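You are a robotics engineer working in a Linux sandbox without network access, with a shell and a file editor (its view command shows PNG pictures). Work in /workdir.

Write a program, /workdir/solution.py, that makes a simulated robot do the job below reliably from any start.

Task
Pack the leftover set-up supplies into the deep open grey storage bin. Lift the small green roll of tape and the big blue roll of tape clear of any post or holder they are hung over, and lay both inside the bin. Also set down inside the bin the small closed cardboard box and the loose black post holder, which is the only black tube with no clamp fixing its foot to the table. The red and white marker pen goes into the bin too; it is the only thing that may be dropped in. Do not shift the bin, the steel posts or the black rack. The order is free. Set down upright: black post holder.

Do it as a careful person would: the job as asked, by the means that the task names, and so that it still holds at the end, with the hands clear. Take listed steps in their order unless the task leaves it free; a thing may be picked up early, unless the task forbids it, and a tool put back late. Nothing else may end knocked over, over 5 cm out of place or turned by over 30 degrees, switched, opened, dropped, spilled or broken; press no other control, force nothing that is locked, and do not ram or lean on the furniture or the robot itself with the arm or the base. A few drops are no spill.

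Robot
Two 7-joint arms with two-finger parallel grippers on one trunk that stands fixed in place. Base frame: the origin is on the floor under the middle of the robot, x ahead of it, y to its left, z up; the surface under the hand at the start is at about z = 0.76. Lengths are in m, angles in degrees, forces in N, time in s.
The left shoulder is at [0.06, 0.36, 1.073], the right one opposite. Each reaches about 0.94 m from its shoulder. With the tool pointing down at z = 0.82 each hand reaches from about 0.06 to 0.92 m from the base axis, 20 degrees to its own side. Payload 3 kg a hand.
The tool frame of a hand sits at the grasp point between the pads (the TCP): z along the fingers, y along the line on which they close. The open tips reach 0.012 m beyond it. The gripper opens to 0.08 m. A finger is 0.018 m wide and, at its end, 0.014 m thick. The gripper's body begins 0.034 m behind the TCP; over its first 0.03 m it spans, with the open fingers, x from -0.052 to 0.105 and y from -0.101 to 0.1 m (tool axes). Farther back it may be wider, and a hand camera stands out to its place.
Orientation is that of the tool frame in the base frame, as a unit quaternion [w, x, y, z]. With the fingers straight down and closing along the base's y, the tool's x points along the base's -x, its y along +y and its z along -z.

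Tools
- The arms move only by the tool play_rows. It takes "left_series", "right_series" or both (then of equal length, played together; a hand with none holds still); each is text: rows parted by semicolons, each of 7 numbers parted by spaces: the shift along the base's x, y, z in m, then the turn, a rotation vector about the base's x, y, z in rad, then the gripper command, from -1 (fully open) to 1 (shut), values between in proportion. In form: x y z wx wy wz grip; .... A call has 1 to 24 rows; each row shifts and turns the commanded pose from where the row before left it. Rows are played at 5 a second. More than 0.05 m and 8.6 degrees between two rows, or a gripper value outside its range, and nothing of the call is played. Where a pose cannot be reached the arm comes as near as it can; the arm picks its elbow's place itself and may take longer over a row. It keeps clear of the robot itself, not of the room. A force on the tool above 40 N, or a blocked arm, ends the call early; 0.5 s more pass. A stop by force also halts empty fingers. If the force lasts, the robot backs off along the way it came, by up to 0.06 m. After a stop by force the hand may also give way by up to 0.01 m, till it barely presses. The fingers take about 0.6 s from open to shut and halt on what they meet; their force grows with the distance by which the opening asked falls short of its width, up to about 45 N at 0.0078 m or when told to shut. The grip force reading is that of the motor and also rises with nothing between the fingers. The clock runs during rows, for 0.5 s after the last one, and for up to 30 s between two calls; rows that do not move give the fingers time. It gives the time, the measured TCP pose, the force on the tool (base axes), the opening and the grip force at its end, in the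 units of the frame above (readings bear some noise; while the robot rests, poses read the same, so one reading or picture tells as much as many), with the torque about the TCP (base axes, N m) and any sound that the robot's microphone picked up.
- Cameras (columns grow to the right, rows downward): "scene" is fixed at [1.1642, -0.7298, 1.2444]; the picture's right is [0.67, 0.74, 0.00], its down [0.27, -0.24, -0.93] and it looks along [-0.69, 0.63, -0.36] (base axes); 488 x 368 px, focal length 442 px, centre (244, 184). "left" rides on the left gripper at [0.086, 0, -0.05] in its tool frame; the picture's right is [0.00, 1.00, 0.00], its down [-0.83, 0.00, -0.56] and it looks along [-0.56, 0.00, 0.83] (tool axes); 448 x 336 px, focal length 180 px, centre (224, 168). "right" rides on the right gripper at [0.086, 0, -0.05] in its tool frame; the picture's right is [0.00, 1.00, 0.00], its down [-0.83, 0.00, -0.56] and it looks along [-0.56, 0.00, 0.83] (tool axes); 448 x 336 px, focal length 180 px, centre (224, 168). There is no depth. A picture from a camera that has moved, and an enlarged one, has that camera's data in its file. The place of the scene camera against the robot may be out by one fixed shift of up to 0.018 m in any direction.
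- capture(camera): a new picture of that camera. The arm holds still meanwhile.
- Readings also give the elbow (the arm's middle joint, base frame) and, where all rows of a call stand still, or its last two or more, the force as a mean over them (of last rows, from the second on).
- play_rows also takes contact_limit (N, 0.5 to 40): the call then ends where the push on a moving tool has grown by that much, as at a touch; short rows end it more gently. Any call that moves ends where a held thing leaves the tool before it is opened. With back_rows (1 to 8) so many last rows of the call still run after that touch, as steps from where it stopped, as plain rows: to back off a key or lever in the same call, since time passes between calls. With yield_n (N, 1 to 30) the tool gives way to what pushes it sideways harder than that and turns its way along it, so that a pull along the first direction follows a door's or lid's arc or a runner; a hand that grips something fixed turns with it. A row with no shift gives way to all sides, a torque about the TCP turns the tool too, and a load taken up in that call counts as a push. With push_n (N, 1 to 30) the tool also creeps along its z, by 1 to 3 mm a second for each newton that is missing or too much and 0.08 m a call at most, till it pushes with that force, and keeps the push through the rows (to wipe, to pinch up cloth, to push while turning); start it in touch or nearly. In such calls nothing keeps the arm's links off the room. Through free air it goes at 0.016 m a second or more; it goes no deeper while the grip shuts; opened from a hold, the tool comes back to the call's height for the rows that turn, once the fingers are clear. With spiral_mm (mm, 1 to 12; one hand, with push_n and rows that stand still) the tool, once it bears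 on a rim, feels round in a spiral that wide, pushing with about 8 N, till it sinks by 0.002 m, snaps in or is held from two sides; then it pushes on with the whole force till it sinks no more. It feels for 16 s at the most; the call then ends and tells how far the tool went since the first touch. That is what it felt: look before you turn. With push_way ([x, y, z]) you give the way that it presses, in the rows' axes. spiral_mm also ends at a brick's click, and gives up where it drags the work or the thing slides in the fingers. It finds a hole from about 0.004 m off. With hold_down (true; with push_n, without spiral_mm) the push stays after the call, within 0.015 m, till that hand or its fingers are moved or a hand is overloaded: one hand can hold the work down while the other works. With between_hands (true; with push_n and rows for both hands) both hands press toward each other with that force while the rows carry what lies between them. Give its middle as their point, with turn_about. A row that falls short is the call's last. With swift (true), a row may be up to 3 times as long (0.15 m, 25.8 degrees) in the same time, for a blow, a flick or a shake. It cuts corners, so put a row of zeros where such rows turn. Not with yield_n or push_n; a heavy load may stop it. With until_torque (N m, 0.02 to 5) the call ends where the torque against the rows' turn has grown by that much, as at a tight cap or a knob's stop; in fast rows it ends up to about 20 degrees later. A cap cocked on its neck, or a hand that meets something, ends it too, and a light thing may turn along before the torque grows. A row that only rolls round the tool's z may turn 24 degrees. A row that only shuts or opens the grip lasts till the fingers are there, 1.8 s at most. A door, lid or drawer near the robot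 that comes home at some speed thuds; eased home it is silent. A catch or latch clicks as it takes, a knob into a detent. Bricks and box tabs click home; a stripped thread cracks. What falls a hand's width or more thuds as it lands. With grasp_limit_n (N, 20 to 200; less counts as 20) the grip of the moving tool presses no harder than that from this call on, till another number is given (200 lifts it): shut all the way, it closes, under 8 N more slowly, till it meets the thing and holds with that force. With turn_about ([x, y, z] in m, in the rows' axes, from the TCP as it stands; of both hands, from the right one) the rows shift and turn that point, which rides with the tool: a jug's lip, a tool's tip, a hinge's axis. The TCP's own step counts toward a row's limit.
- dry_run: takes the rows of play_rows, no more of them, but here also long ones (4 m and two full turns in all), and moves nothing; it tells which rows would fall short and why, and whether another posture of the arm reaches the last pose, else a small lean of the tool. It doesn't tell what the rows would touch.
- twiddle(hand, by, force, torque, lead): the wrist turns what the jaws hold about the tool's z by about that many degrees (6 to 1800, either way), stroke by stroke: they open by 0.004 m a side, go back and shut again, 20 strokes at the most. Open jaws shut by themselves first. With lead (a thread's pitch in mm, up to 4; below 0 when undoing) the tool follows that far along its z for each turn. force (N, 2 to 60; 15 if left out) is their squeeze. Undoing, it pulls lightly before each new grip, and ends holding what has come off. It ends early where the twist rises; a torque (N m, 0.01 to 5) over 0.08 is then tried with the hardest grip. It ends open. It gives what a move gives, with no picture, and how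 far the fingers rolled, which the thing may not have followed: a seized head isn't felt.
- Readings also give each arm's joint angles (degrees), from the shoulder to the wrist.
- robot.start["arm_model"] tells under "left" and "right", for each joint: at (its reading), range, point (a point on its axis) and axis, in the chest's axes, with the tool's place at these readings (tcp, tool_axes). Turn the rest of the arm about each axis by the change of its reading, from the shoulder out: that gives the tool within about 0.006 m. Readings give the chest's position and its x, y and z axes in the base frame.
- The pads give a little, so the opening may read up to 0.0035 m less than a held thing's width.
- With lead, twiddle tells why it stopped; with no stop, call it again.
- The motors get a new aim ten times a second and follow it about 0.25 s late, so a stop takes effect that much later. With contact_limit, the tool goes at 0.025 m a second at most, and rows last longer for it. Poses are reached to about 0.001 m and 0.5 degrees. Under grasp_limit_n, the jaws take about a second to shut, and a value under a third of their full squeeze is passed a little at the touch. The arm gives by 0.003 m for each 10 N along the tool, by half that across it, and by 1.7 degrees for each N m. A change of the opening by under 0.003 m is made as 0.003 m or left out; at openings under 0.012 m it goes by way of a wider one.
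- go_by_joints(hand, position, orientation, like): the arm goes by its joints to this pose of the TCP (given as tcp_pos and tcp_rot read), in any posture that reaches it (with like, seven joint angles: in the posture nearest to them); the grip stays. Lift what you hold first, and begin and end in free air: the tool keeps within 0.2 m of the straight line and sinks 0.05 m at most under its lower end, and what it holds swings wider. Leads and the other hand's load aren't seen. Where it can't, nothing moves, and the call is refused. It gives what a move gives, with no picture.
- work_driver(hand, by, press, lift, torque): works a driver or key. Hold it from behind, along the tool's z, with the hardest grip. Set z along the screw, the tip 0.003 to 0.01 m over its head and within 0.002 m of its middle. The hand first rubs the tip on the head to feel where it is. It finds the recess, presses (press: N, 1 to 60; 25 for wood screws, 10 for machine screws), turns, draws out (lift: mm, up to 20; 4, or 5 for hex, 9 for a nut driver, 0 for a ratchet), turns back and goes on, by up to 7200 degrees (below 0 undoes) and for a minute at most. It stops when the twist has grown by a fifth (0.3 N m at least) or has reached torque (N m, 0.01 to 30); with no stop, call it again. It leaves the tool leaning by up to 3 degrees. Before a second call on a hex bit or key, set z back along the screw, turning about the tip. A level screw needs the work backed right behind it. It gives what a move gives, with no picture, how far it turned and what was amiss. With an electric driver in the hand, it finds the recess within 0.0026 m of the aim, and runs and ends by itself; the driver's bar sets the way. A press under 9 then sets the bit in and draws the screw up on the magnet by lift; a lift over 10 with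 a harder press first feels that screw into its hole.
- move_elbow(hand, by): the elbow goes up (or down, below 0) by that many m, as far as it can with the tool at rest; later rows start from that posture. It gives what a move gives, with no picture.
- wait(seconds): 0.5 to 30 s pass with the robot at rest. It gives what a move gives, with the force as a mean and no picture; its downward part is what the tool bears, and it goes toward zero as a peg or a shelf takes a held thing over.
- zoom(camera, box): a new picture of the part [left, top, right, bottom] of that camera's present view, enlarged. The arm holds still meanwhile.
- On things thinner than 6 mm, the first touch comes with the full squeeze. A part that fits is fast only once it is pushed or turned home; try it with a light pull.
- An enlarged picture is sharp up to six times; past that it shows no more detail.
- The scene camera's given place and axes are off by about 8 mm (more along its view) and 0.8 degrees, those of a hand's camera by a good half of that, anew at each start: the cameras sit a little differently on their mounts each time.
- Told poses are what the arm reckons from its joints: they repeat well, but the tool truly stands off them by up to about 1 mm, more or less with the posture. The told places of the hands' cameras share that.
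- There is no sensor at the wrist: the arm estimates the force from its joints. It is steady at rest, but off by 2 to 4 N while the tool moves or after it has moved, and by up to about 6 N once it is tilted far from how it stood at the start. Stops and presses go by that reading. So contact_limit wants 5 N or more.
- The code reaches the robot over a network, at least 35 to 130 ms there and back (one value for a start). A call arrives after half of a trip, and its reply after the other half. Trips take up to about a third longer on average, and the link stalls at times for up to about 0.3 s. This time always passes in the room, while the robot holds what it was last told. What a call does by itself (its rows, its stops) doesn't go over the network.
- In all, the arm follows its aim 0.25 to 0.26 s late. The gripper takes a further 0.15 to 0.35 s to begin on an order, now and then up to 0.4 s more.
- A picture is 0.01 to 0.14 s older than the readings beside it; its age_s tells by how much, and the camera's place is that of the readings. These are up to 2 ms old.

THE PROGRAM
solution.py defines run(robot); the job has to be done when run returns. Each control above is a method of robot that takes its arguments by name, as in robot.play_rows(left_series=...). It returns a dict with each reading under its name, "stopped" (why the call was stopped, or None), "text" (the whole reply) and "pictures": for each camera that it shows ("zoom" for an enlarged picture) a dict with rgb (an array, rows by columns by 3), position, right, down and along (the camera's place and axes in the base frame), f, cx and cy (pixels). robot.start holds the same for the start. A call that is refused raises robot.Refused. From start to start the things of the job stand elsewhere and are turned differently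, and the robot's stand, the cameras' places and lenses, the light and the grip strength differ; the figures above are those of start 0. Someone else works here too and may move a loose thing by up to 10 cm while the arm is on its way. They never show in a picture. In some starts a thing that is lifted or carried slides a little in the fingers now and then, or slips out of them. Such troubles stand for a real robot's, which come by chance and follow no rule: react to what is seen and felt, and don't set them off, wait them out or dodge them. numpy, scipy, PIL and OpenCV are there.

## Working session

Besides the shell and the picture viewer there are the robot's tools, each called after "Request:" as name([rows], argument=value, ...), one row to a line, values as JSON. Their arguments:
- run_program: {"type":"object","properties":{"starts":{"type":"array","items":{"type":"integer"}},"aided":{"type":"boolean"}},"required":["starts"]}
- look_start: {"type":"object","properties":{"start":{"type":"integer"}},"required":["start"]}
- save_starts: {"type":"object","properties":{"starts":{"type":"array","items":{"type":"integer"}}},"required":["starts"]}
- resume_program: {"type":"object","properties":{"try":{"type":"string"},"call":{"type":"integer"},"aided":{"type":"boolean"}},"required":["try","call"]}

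Start 0 reads:
time_s: 0.0
left_tcp_pos: [0.6171, 0.2054, 1.1964]
left_tcp_rot: [0.0, 0.0, 1.0, 0.0]
left_force: [0.0, 0.0, 0.0]
left_ft_torque: [0.0, 0.0, 0.0]
left_finger_gap: 0.08
left_gripper_force: 0.0
left_joint angles: [11.1, 2.8, 4.5, 96.6, -0.2, 80.6, 15.7]
left_elbow: [0.1551, 0.3349, 1.3851]
right_tcp_pos: [0.4651, -0.2477, 1.134]
right_tcp_rot: [0.0, 0.0, 1.0, 0.0]
right_force: [0.0, 0.0, 0.0]
right_ft_torque: [0.0, 0.0, 0.0]
right_finger_gap: 0.08
right_gripper_force: 0.0
right_joint angles: [7.5, -24.8, 7.0, 134.6, 3.1, 70.1, 12.7]
right_elbow: [0.001, -0.3581, 1.3942]
chest position: [-0.0001, -0.0001, 1.073]
chest axes: [[1.0, 0.0, 0.0], [0.0, 1.0, 0.0], [0.0, 0.0, 1.0]]
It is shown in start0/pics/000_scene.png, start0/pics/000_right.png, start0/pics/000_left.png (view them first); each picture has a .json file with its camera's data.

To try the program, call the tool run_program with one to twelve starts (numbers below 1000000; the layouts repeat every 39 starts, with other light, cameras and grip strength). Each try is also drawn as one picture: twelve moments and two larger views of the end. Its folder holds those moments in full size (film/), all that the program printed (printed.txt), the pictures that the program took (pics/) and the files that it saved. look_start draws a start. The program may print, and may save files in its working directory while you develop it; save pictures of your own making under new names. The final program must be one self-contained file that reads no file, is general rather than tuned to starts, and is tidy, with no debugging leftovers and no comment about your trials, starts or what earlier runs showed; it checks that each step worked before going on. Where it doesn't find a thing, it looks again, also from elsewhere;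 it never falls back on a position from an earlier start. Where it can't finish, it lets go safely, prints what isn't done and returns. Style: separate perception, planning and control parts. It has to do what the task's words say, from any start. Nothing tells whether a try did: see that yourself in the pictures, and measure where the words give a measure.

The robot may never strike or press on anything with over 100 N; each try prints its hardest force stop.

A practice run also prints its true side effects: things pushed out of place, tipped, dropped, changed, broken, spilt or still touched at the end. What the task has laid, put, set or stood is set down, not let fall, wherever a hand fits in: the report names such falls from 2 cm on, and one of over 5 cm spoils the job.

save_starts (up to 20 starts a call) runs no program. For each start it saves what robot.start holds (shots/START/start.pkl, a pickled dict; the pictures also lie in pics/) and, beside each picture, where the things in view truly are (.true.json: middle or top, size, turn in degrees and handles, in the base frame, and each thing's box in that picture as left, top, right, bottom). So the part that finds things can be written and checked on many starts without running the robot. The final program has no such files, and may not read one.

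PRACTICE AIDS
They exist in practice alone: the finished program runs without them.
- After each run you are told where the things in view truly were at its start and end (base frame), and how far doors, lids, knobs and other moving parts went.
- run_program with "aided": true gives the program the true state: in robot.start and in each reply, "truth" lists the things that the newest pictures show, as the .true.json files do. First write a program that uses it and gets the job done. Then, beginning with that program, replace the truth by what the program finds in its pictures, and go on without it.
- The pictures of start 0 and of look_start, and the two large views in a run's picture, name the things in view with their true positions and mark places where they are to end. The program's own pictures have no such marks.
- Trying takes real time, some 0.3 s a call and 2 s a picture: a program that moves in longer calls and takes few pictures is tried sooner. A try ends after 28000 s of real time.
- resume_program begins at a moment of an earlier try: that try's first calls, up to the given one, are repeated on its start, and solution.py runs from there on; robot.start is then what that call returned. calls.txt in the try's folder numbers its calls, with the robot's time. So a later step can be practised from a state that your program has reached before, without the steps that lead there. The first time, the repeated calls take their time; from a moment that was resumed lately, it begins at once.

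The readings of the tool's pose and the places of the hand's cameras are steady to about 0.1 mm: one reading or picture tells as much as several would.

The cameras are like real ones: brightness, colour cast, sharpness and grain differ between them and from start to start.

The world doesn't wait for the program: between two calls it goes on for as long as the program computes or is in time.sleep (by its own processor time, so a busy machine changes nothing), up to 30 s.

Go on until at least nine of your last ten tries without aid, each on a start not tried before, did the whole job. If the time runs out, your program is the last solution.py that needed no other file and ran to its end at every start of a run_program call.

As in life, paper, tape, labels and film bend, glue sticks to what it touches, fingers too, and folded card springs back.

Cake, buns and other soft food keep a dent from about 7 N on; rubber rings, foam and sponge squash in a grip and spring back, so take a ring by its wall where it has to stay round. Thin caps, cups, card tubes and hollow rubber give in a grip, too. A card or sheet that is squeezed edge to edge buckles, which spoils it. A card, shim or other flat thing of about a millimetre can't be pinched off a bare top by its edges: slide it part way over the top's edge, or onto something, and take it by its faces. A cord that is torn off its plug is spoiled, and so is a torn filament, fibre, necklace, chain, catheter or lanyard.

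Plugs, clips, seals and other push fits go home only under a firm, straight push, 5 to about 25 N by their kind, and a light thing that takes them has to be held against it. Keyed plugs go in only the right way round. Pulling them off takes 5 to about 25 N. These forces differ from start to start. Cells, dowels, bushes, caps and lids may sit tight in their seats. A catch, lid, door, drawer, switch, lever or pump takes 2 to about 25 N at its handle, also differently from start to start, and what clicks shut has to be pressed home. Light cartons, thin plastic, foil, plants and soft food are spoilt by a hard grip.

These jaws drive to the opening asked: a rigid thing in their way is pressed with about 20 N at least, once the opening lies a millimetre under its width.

```bash
cd /workdir; ls -laR . | head -50; for f in start0/pics/*.json; do echo $f; cat $f; echo; done; nproc; free -g; python3 -c "import cv2, scipy, numpy; print(cv2.__version__, scipy.__version__, numpy.__version__)"; python3 --version; pip list 2>/dev/null
```

```text
.:
total 16
drwxr-xr-x  4 agent agent 4096 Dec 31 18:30 .
drwxr-xr-x 22 root  root  4096 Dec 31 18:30 ..
drwxr-xr-x  2 agent agent 4096 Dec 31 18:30 pics
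drwxr-xr-x  3 agent agent 4096 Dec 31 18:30 start0

./pics:
total 8
drwxr-xr-x 2 agent agent 4096 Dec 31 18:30 .
drwxr-xr-x 4 agent agent 4096 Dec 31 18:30 ..

./start0:
total 12
drwxr-xr-x 3 agent agent 4096 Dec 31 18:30 .
drwxr-xr-x 4 agent agent 4096 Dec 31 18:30 ..
drwxr-xr-x 2 agent agent 4096 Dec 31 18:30 pics

./start0/pics:
total 836
drwxr-xr-x 2 agent agent   4096 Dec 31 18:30 .
drwxr-xr-x 3 agent agent   4096 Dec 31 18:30 ..
-rw-r--r-- 1 agent agent    194 Jan  1  1970 000_left.json
-rw-r--r-- 1 agent agent 256352 Jan  1  1970 000_left.png
-rw-r--r-- 1 agent agent    193 Jan  1  1970 000_right.json
-rw-r--r-- 1 agent agent 265212 Jan  1  1970 000_right.png
-rw-r--r-- 1 agent agent    197 Jan  1  1970 000_scene.json
-rw-r--r-- 1 agent agent 309080 Jan  1  1970 000_scene.png
start0/pics/000_left.json
{"position": [0.532, 0.2046, 1.2471], "right": [-0.0015, 1.0, 0.0015], "down": [0.8272, 0.0003, 0.5619], "along": [0.5619, 0.0021, -0.8272], "f": 180.5, "cx": 224.0, "cy": 168.0, "age_s": 0.041}
start0/pics/000_right.json
{"position": [0.3789, -0.2481, 1.1836], "right": [-0.0015, 1.0, 0.001], "down": [0.8272, 0.0006, 0.562], "along": [0.562, 0.0016, -0.8272], "f": 180.5, "cx": 224.0, "cy": 168.0, "age_s": 0.041}
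start0/pics/000_scene.json
{"position": [1.1642, -0.7298, 1.2444], "right": [0.6727, 0.7399, 0.0], "down": [0.2657, -0.2415, -0.9333], "along": [-0.6906, 0.6279, -0.3591], "f": 441.9, "cx": 244.0, "cy": 184.0, "age_s": 0.07}
2
               total        used        free      shared  buff/cache   available
Mem:               3           0           3           0           0           3
Swap:              0           0           0
4.12.0 1.16.1 2.3.5
Python 3.13.15
```

View /workdir/start0/pics/000_scene.png

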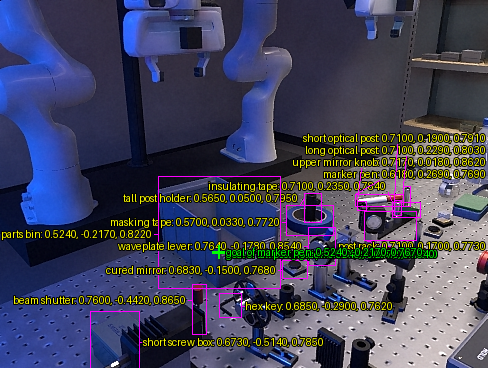

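View /workdir/start0/pics/000_right.png

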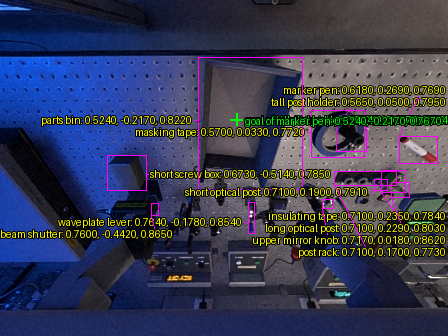

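View /workdir/start0/pics/000_left.png

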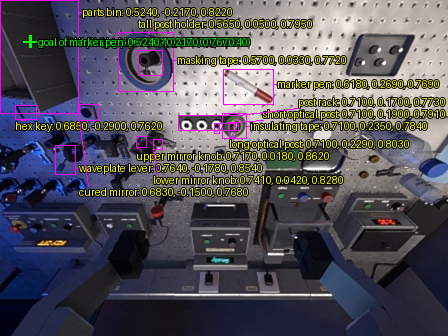

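Request:
save_starts(starts=[0,1,2,3,4,5,6,7,8,9,10,11,12,13,14,15,16,17,18,19])

```text
shots/0: start.pkl, pics/000_scene.true.json, pics/000_right.true.json, pics/000_left.true.json
shots/1: start.pkl, pics/000_scene.true.json, pics/000_right.true.json, pics/000_left.true.json
shots/2: start.pkl, pics/000_scene.true.json, pics/000_right.true.json, pics/000_left.true.json
shots/3: start.pkl, pics/000_scene.true.json, pics/000_right.true.json, pics/000_left.true.json
shots/4: start.pkl, pics/000_scene.true.json, pics/000_right.true.json, pics/000_left.true.json
shots/5: start.pkl, pics/000_scene.true.json, pics/000_right.true.json, pics/000_left.true.json
shots/6: start.pkl, pics/000_scene.true.json, pics/000_right.true.json, pics/000_left.true.json
shots/7: start.pkl, pics/000_scene.true.json, pics/000_right.true.json, pics/000_left.true.json
shots/8: start.pkl, pics/000_scene.true.json, pics/000_right.true.json, pics/000_left.true.json
shots/9: start.pkl, pics/000_scene.true.json, pics/000_right.true.json, pics/000_left.true.json
shots/10: start.pkl, pics/000_scene.true.json, pics/000_right.true.json, pics/000_left.true.json
shots/11: start.pkl, pics/000_scene.true.json, pics/000_right.true.json, pics/000_left.true.json
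shots/12: start.pkl, pics/000_scene.true.json, pics/000_right.true.json, pics/000_left.true.json
shots/13: start.pkl, pics/000_scene.true.json, pics/000_right.true.json, pics/000_left.true.json
shots/14: start.pkl, pics/000_scene.true.json, pics/000_right.true.json, pics/000_left.true.json
shots/15: start.pkl, pics/000_scene.true.json, pics/000_right.true.json, pics/000_left.true.json
shots/16: start.pkl, pics/000_scene.true.json, pics/000_right.true.json, pics/000_left.true.json
shots/17: start.pkl, pics/000_scene.true.json, pics/000_right.true.json, pics/000_left.true.json
shots/18: start.pkl, pics/000_scene.true.json, pics/000_right.true.json, pics/000_left.true.json
shots/19: start.pkl, pics/000_scene.true.json, pics/000_right.true.json, pics/000_left.true.json
```

```bash
cd /workdir; ls -la shots/0 shots/0/pics; for c in scene left right; do cat shots/0/pics/000_$c.true.json; echo; done; python3 -c "
import pickle
d=pickle.load(open('shots/0/start.pkl','rb'))
for k,v in d.items():
    if k=='pictures':
        for c,p in v.items(): print(c,{a:(b if a!='rgb' else b.shape) for a,b in p.items()})
    else: print(k,v)
"
```

```text
shots/0:
total 1428
drwxr-xr-x  3 agent agent    4096 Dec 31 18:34 .
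drwxr-xr-x 22 agent agent    4096 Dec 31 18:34 ..
drwxr-xr-x  2 agent agent    4096 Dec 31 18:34 pics
-rw-r--r--  1 agent agent 1446561 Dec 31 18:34 start.pkl

shots/0/pics:
total 828
drwxr-xr-x 2 agent agent   4096 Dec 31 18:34 .
drwxr-xr-x 3 agent agent   4096 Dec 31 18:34 ..
-rw-r--r-- 1 agent agent    194 Jan  1  1970 000_left.json
-rw-r--r-- 1 agent agent 240352 Jan  1  1970 000_left.png
-rw-r--r-- 1 agent agent   2957 Jan  1  1970 000_left.true.json
-rw-r--r-- 1 agent agent    193 Jan  1  1970 000_right.json
-rw-r--r-- 1 agent agent 264754 Jan  1  1970 000_right.png
-rw-r--r-- 1 agent agent   2943 Jan  1  1970 000_right.true.json
-rw-r--r-- 1 agent agent    197 Jan  1  1970 000_scene.json
-rw-r--r-- 1 agent agent 304108 Jan  1  1970 000_scene.png
-rw-r--r-- 1 agent agent   3001 Jan  1  1970 000_scene.true.json
{"time_s": 0.0, "things": [{"name": "masking tape", "centre": [0.57, 0.033, 0.772], "size": [0.112, 0.112, 0.025], "yaw": -90.0, "tilt": 0, "foot_top_z": [0.76, 0.785], "box": [286, 205, 333, 235]}, {"name": "parts bin", "top": [0.524, -0.217, 0.764], "size": [0.136, 0.221], "yaw": 83.0}, {"name": "short screw box", "centre": [0.673, -0.514, 0.785], "size": [0.085, 0.06, 0.05], "yaw": -178.0, "tilt": 0, "foot_top_z": [0.76, 0.81], "box": [90, 311, 139, 368]}, {"name": "insulating tape", "centre": [0.71, 0.235, 0.784], "size": [0.062, 0.062, 0.019], "yaw": -90.0, "tilt": 21, "foot_top_z": [0.764, 0.804], "box": [392, 202, 420, 217]}, {"name": "tall post holder", "centre": [0.565, 0.05, 0.795], "size": [0.032, 0.043, 0.07], "yaw": -90.0, "tilt": 0, "foot_top_z": [0.76, 0.83], "box": [304, 193, 321, 222]}, {"name": "marker pen", "centre": [0.618, 0.269, 0.769], "size": [0.135, 0.02, 0.018], "yaw": 62.0, "tilt": 0, "foot_top_z": [0.76, 0.778], "box": [355, 194, 403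, 206]}, {"name": "parts bin", "centre": [0.524, -0.217, 0.822], "size": [0.15, 0.235, 0.125], "yaw": 83.0, "tilt": 0, "foot_top_z": [0.76, 0.885], "handles": [[0.638, -0.231, 0.825]], "box": [158, 176, 280, 288]}, {"name": "upper mirror knob", "centre": [0.717, 0.018, 0.862], "handles": [[0.717, 0.018, 0.862]], "moves": "turns", "axis": [0.71, -0.71, 0.0], "pivot": [0.717, 0.018, 0.862], "now": 0.0, "shut_open": [0.0, 120.0], "box": [357, 201, 366, 210]}, {"name": "long optical post", "centre": [0.71, 0.229, 0.803], "size": [0.013, 0.013, 0.075], "yaw": -90.0, "tilt": 0, "foot_top_z": [0.766, 0.841], "box": [403, 186, 410, 206]}, {"name": "waveplate lever", "centre": [0.764, -0.178, 0.854], "handles": [[0.779, -0.179, 0.891]], "moves": "turns", "axis": [0.0, -1.0, 0.0], "pivot": [0.76, -0.17, 0.845], "now": -0.0, "shut_open": [0.0, 46.0], "box": [308, 227, 335, 265]}, {"name": "short optical post", "centre": [0.71, 0.19, 0.791], "size": [0.013, 0.013, 0.05], "yaw": -90.0, "tilt": 0, "foot_top_z": [0.766, 0.816], "box": [394, 200, 401, 215]}, {"name": "lower mirror knob", "centre": [0.741, 0.042, 0.828], "handles": [[0.741, 0.042, 0.828]], "moves": "turns", "axis": [0.71, -0.71, 0.0], "pivot": [0.741, 0.042, 0.828], "now": 0.0, "shut_open": [0.0, 120.0]}, {"name": "hex key", "centre": [0.685, -0.29, 0.762], "size": [0.095, 0.036, 0.005], "yaw": -90.0, "tilt": 0, "foot_top_z": [0.76, 0.765], "handles": [[0.67, -0.28, 0.762]], "box": [219, 293, 241, 317]}, {"name": "cured mirror", "centre": [0.683, -0.15, 0.768], "size": [0.035, 0.035, 0.017], "yaw": -98.0, "tilt": 0, "foot_top_z": [0.76, 0.777], "box": [282, 260, 307, 278]}, {"name": "post rack", "centre": [0.71, 0.17, 0.773], "size": [0.17, 0.04, 0.026], "yaw": -90.0, "tilt": 0, "foot_top_z": [0.76, 0.786], "box": [364,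 211, 416, 240]}, {"name": "beam shutter", "centre": [0.76, -0.442, 0.865], "handles": [[0.76, -0.442, 0.887]], "moves": "slides", "axis": [-1.0, 0.0, 0.0], "now": 0.0, "shut_open": [0.0, 0.025], "box": [192, 284, 206, 334]}]}
{"time_s": 0.0, "things": [{"name": "masking tape", "centre": [0.57, 0.033, 0.772], "size": [0.112, 0.112, 0.025], "yaw": -90.0, "tilt": 0, "foot_top_z": [0.76, 0.785], "box": [118, 32, 173, 91]}, {"name": "parts bin", "top": [0.524, -0.217, 0.764], "size": [0.136, 0.221], "yaw": 83.0}, {"name": "short screw box", "centre": [0.673, -0.514, 0.785], "size": [0.085, 0.06, 0.05], "yaw": -178.0, "tilt": 0, "foot_top_z": [0.76, 0.81]}, {"name": "insulating tape", "centre": [0.71, 0.235, 0.784], "size": [0.062, 0.062, 0.019], "yaw": -90.0, "tilt": 21, "foot_top_z": [0.764, 0.804], "box": [222, 113, 246, 138]}, {"name": "tall post holder", "centre": [0.565, 0.05, 0.795], "size": [0.032, 0.043, 0.07], "yaw": -90.0, "tilt": 0, "foot_top_z": [0.76, 0.83], "box": [138, 50, 162, 75]}, {"name": "marker pen", "centre": [0.618, 0.269, 0.769], "size": [0.135, 0.02, 0.018], "yaw": 62.0, "tilt": 0, "foot_top_z": [0.76, 0.778], "box": [223, 69, 273, 104]}, {"name": "parts bin", "centre": [0.524, -0.217, 0.822], "size": [0.15, 0.235, 0.125], "yaw": 83.0, "tilt": 0, "foot_top_z": [0.76, 0.885], "handles": [[0.638, -0.231, 0.825]], "box": [0, 0, 78, 113]}, {"name": "upper mirror knob", "centre": [0.717, 0.018, 0.862], "handles": [[0.717, 0.018, 0.862]], "moves": "turns", "axis": [0.71, -0.71, 0.0], "pivot": [0.717, 0.018, 0.862], "now": 0.0, "shut_open": [0.0, 120.0], "box": [136, 136, 146, 147]}, {"name": "long optical post", "centre": [0.71, 0.229, 0.803], "size": [0.013, 0.013, 0.075], "yaw": -90.0, "tilt": 0, "foot_top_z": [0.766, 0.841], "box": [229, 123, 235, 137]},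 {"name": "waveplate lever", "centre": [0.764, -0.178, 0.854], "handles": [[0.779, -0.179, 0.891]], "moves": "turns", "axis": [0.0, -1.0, 0.0], "pivot": [0.76, -0.17, 0.845], "now": -0.0, "shut_open": [0.0, 46.0], "box": [55, 145, 75, 174]}, {"name": "short optical post", "centre": [0.71, 0.19, 0.791], "size": [0.013, 0.013, 0.05], "yaw": -90.0, "tilt": 0, "foot_top_z": [0.766, 0.816], "box": [214, 123, 219, 133]}, {"name": "lower mirror knob", "centre": [0.741, 0.042, 0.828], "handles": [[0.741, 0.042, 0.828]], "moves": "turns", "axis": [0.71, -0.71, 0.0], "pivot": [0.741, 0.042, 0.828], "now": 0.0, "shut_open": [0.0, 120.0], "box": [153, 139, 162, 149]}, {"name": "hex key", "centre": [0.685, -0.29, 0.762], "size": [0.095, 0.036, 0.005], "yaw": -90.0, "tilt": 0, "foot_top_z": [0.76, 0.765], "handles": [[0.67, -0.28, 0.762]], "box": [15, 105, 36, 119]}, {"name": "cured mirror", "centre": [0.683, -0.15, 0.768], "size": [0.035, 0.035, 0.017], "yaw": -98.0, "tilt": 0, "foot_top_z": [0.76, 0.777], "box": [79, 104, 98, 120]}, {"name": "post rack", "centre": [0.71, 0.17, 0.773], "size": [0.17, 0.04, 0.026], "yaw": -90.0, "tilt": 0, "foot_top_z": [0.76, 0.786], "box": [178, 115, 238, 130]}, {"name": "beam shutter", "centre": [0.76, -0.442, 0.865], "handles": [[0.76, -0.442, 0.887]], "moves": "slides", "axis": [-1.0, 0.0, 0.0], "now": 0.0, "shut_open": [0.0, 0.025]}]}
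{"time_s": 0.0, "things": [{"name": "masking tape", "centre": [0.57, 0.033, 0.772], "size": [0.112, 0.112, 0.025], "yaw": -90.0, "tilt": 0, "foot_top_z": [0.76, 0.785], "box": [311, 110, 364, 157]}, {"name": "parts bin", "top": [0.524, -0.217, 0.764], "size": [0.136, 0.221], "yaw": 83.0}, {"name": "short screw box", "centre": [0.673, -0.514, 0.785], "size": [0.085, 0.06, 0.05], "yaw": -178.0, "tilt": 0, "foot_top_z": [0.76, 0.81], "box": [107, 155, 146, 190]}, {"name": "insulating tape", "centre": [0.71, 0.235, 0.784], "size": [0.062, 0.062, 0.019], "yaw": -90.0, "tilt": 21, "foot_top_z": [0.764, 0.804], "box": [381, 170, 405, 192]}, {"name": "tall post holder", "centre": [0.565, 0.05, 0.795], "size": [0.032, 0.043, 0.07], "yaw": -90.0, "tilt": 0, "foot_top_z": [0.76, 0.83], "box": [336, 123, 366, 151]}, {"name": "marker pen", "centre": [0.618, 0.269, 0.769], "size": [0.135, 0.02, 0.018], "yaw": 62.0, "tilt": 0, "foot_top_z": [0.76, 0.778], "box": [399, 136, 437, 163]}, {"name": "parts bin", "centre": [0.524, -0.217, 0.822], "size": [0.15, 0.235, 0.125], "yaw": 83.0, "tilt": 0, "foot_top_z": [0.76, 0.885], "handles": [[0.638, -0.231, 0.825]], "box": [198, 57, 302, 189]}, {"name": "upper mirror knob", "centre": [0.717, 0.018, 0.862], "handles": [[0.717, 0.018, 0.862]], "moves": "turns", "axis": [0.71, -0.71, 0.0], "pivot": [0.717, 0.018, 0.862], "now": 0.0, "shut_open": [0.0, 120.0], "box": [322, 199, 333, 208]}, {"name": "long optical post", "centre": [0.71, 0.229, 0.803], "size": [0.013, 0.013, 0.075], "yaw": -90.0, "tilt": 0, "foot_top_z": [0.766, 0.841], "box": [391, 182, 409, 197]}, {"name": "waveplate lever", "centre": [0.764, -0.178, 0.854], "handles": [[0.779, -0.179, 0.891]], "moves": "turns", "axis": [0.0, -1.0, 0.0], "pivot": [0.76, -0.17, 0.845], "now": -0.0,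 "shut_open": [0.0, 46.0], "box": [248, 202, 254, 233]}, {"name": "short optical post", "centre": [0.71, 0.19, 0.791], "size": [0.013, 0.013, 0.05], "yaw": -90.0, "tilt": 0, "foot_top_z": [0.766, 0.816], "box": [374, 179, 387, 190]}, {"name": "lower mirror knob", "centre": [0.741, 0.042, 0.828], "handles": [[0.741, 0.042, 0.828]], "moves": "turns", "axis": [0.71, -0.71, 0.0], "pivot": [0.741, 0.042, 0.828], "now": 0.0, "shut_open": [0.0, 120.0]}, {"name": "hex key", "centre": [0.685, -0.29, 0.762], "size": [0.095, 0.036, 0.005], "yaw": -90.0, "tilt": 0, "foot_top_z": [0.76, 0.765], "handles": [[0.67, -0.28, 0.762]]}, {"name": "cured mirror", "centre": [0.683, -0.15, 0.768], "size": [0.035, 0.035, 0.017], "yaw": -98.0, "tilt": 0, "foot_top_z": [0.76, 0.777]}, {"name": "post rack", "centre": [0.71, 0.17, 0.773], "size": [0.17, 0.04, 0.026], "yaw": -90.0, "tilt": 0, "foot_top_z": [0.76, 0.786], "box": [334, 171, 396, 185]}, {"name": "beam shutter", "centre": [0.76, -0.442, 0.865], "handles": [[0.76, -0.442, 0.887]], "moves": "slides", "axis": [-1.0, 0.0, 0.0], "now": 0.0, "shut_open": [0.0, 0.025], "box": [151, 203, 158, 215]}]}
stopped None
text time_s: 0.0
left_tcp_pos: [0.6171, 0.2054, 1.1964]
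left_tcp_rot: [0.0, 0.0, 1.0, 0.0]
left_force: [0.0, 0.0, 0.0]
left_ft_torque: [0.0, 0.0, 0.0]
left_finger_gap: 0.08
left_gripper_force: 0.0
left_joint angles: [11.1, 2.8, 4.5, 96.6, -0.2, 80.6, 15.7]
left_elbow: [0.1551, 0.3349, 1.3851]
right_tcp_pos: [0.4651, -0.2477, 1.134]
right_tcp_rot: [0.0, 0.0, 1.0, 0.0]
right_force: [0.0, 0.0, 0.0]
right_ft_torque: [0.0, 0.0, 0.0]
right_finger_gap: 0.08
right_gripper_force: 0.0
right_joint angles: [7.5, -24.8, 7.0, 134.6, 3.1, 70.1, 12.7]
right_elbow: [0.001, -0.3581, 1.3942]
chest position: [-0.0001, -0.0001, 1.073]
chest axes: [[1.0, 0.0, 0.0], [0.0, 1.0, 0.0], [0.0, 0.0, 1.0]]
time_s 0.0
left_tcp_pos [0.6171, 0.2054, 1.1964]
left_tcp_rot [0.0, 0.0, 1.0, 0.0]
left_force [0.0, 0.0, 0.0]
left_ft_torque [0.0, 0.0, 0.0]
left_finger_gap 0.08
left_gripper_force 0.0
left_joint angles [11.1, 2.8, 4.5, 96.6, -0.2, 80.6, 15.7]
left_elbow [0.1551, 0.3349, 1.3851]
right_tcp_pos [0.4651, -0.2477, 1.134]
right_tcp_rot [0.0, 0.0, 1.0, 0.0]
right_force [0.0, 0.0, 0.0]
right_ft_torque [0.0, 0.0, 0.0]
right_finger_gap 0.08
right_gripper_force 0.0
right_joint angles [7.5, -24.8, 7.0, 134.6, 3.1, 70.1, 12.7]
right_elbow [0.001, -0.3581, 1.3942]
chest position [-0.0001, -0.0001, 1.073]
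chest axes [[1.0, 0.0, 0.0], [0.0, 1.0, 0.0], [0.0, 0.0, 1.0]]
scene {'position': array([ 1.1642, -0.7298,  1.2444]), 'right': array([0.6727, 0.7399, 0.    ]), 'down': array([ 0.2657, -0.2415, -0.9333]), 'along': array([-0.6906,  0.6279, -0.3591]), 'f': 441.9, 'cx': 244.0, 'cy': 184.0, 'age_s': 0.07, 'rgb': (368, 488, 3)}
right {'position': array([ 0.3789, -0.2481,  1.1836]), 'right': array([-0.0015,  1.    ,  0.001 ]), 'down': array([8.272e-01, 6.000e-04, 5.620e-01]), 'along': array([ 0.562 ,  0.0016, -0.8272]), 'f': 180.5, 'cx': 224.0, 'cy': 168.0, 'age_s': 0.041, 'rgb': (336, 448, 3)}
left {'position': array([0.532 , 0.2046, 1.2471]), 'right': array([-0.0015,  1.    ,  0.0015]), 'down': array([8.272e-01, 3.000e-04, 5.619e-01]), 'along': array([ 0.5619,  0.0021, -0.8272]), 'f': 180.5, 'cx': 224.0, 'cy': 168.0, 'age_s': 0.041, 'rgb': (336, 448, 3)}
arm_model {'left': {'at': [11.14, 2.84, 4.5, 96.59, -0.25, 80.6, 15.69], 'range': [[-164.0, 164.0], [-99.0, 99.0], [-164.0, 164.0], [6.0, 174.0], [-164.0, 164.0], [-33.0, 179.0], [-209.0, 119.0]], 'point': [[0.06, 0.36, 0.0], [0.06, 0.36, 0.0], [0.0754, 0.357, 0.3156], [0.1547, 0.3348, 0.3115], [0.5325, 0.2291, 0.3301], [0.5325, 0.2291, 0.3301], [0.6172, 0.2053, 0.2231]], 'axis': [[0.0, 0.0, -1.0], [0.1932, 0.9812, 0.0], [-0.0486, 0.0096, -0.9988], [0.2695, 0.963, -0.0039], [-0.9498, 0.2665, 0.1636], [0.2702, 0.9628, 0.0004], [0.0001, -0.0004, 1.0]], 'slides': [False, False, False, False, False, False, False], 'tcp': [0.6172, 0.2054, 0.1231], 'tool_axes': [[-1.0, -0.0002, 0.0001], [-0.0002, 1.0, 0.0004], [-0.0001, 0.0004, -1.0]]}, 'right': {'at': [7.48, -24.84, 7.01, 134.61, 3.13, 70.12, 12.75], 'range': [[-164.0, 164.0], [-99.0, 99.0], [-164.0, 164.0], [6.0, 174.0], [-164.0, 164.0], [-33.0, 179.0], [-209.0, 119.0]], 'point':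 [[0.06, -0.36, 0.0], [0.06, -0.36, 0.0], [-0.0716, -0.3773, 0.2868], [0.0007, -0.3576, 0.3212], [0.3792, -0.2672, 0.2679], [0.3792, -0.2672, 0.2679], [0.465, -0.2477, 0.1609]], 'axis': [[0.0, 0.0, 1.0], [-0.1301, 0.9915, 0.0], [-0.4165, -0.0547, 0.9075], [-0.239, 0.9697, -0.0513], [0.917, 0.208, -0.3404], [-0.2212, 0.9752, 0.0001], [-0.0003, 0.0, -1.0]], 'slides': [False, False, False, False, False, False, False], 'tcp': [0.465, -0.2477, 0.0609], 'tool_axes': [[-1.0, -0.0006, 0.0003], [-0.0006, 1.0, 0.0], [-0.0003, 0.0, -1.0]]}}
```

Request:
save_starts(starts=[20,21,22,23,24,25,26,27,28,29,30,31,32,33,34,35,36,37,38])

```text
shots/20: start.pkl, pics/000_scene.true.json, pics/000_right.true.json, pics/000_left.true.json
shots/21: start.pkl, pics/000_scene.true.json, pics/000_right.true.json, pics/000_left.true.json
shots/22: start.pkl, pics/000_scene.true.json, pics/000_right.true.json, pics/000_left.true.json
shots/23: start.pkl, pics/000_scene.true.json, pics/000_right.true.json, pics/000_left.true.json
shots/24: start.pkl, pics/000_scene.true.json, pics/000_right.true.json, pics/000_left.true.json
shots/25: start.pkl, pics/000_scene.true.json, pics/000_right.true.json, pics/000_left.true.json
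shots/26: start.pkl, pics/000_scene.true.json, pics/000_right.true.json, pics/000_left.true.json
shots/27: start.pkl, pics/000_scene.true.json, pics/000_right.true.json, pics/000_left.true.json
shots/28: start.pkl, pics/000_scene.true.json, pics/000_right.true.json, pics/000_left.true.json
shots/29: start.pkl, pics/000_scene.true.json, pics/000_right.true.json, pics/000_left.true.json
shots/30: start.pkl, pics/000_scene.true.json, pics/000_right.true.json, pics/000_left.true.json
shots/31: start.pkl, pics/000_scene.true.json, pics/000_right.true.json, pics/000_left.true.json
shots/32: start.pkl, pics/000_scene.true.json, pics/000_right.true.json, pics/000_left.true.json
shots/33: start.pkl, pics/000_scene.true.json, pics/000_right.true.json, pics/000_left.true.json
shots/34: start.pkl, pics/000_scene.true.json, pics/000_right.true.json, pics/000_left.true.json
shots/35: start.pkl, pics/000_scene.true.json, pics/000_right.true.json, pics/000_left.true.json
shots/36: start.pkl, pics/000_scene.true.json, pics/000_right.true.json, pics/000_left.true.json
shots/37: start.pkl, pics/000_scene.true.json, pics/000_right.true.json, pics/000_left.true.json
shots/38: start.pkl, pics/000_scene.true.json, pics/000_right.true.json, pics/000_left.true.json
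```

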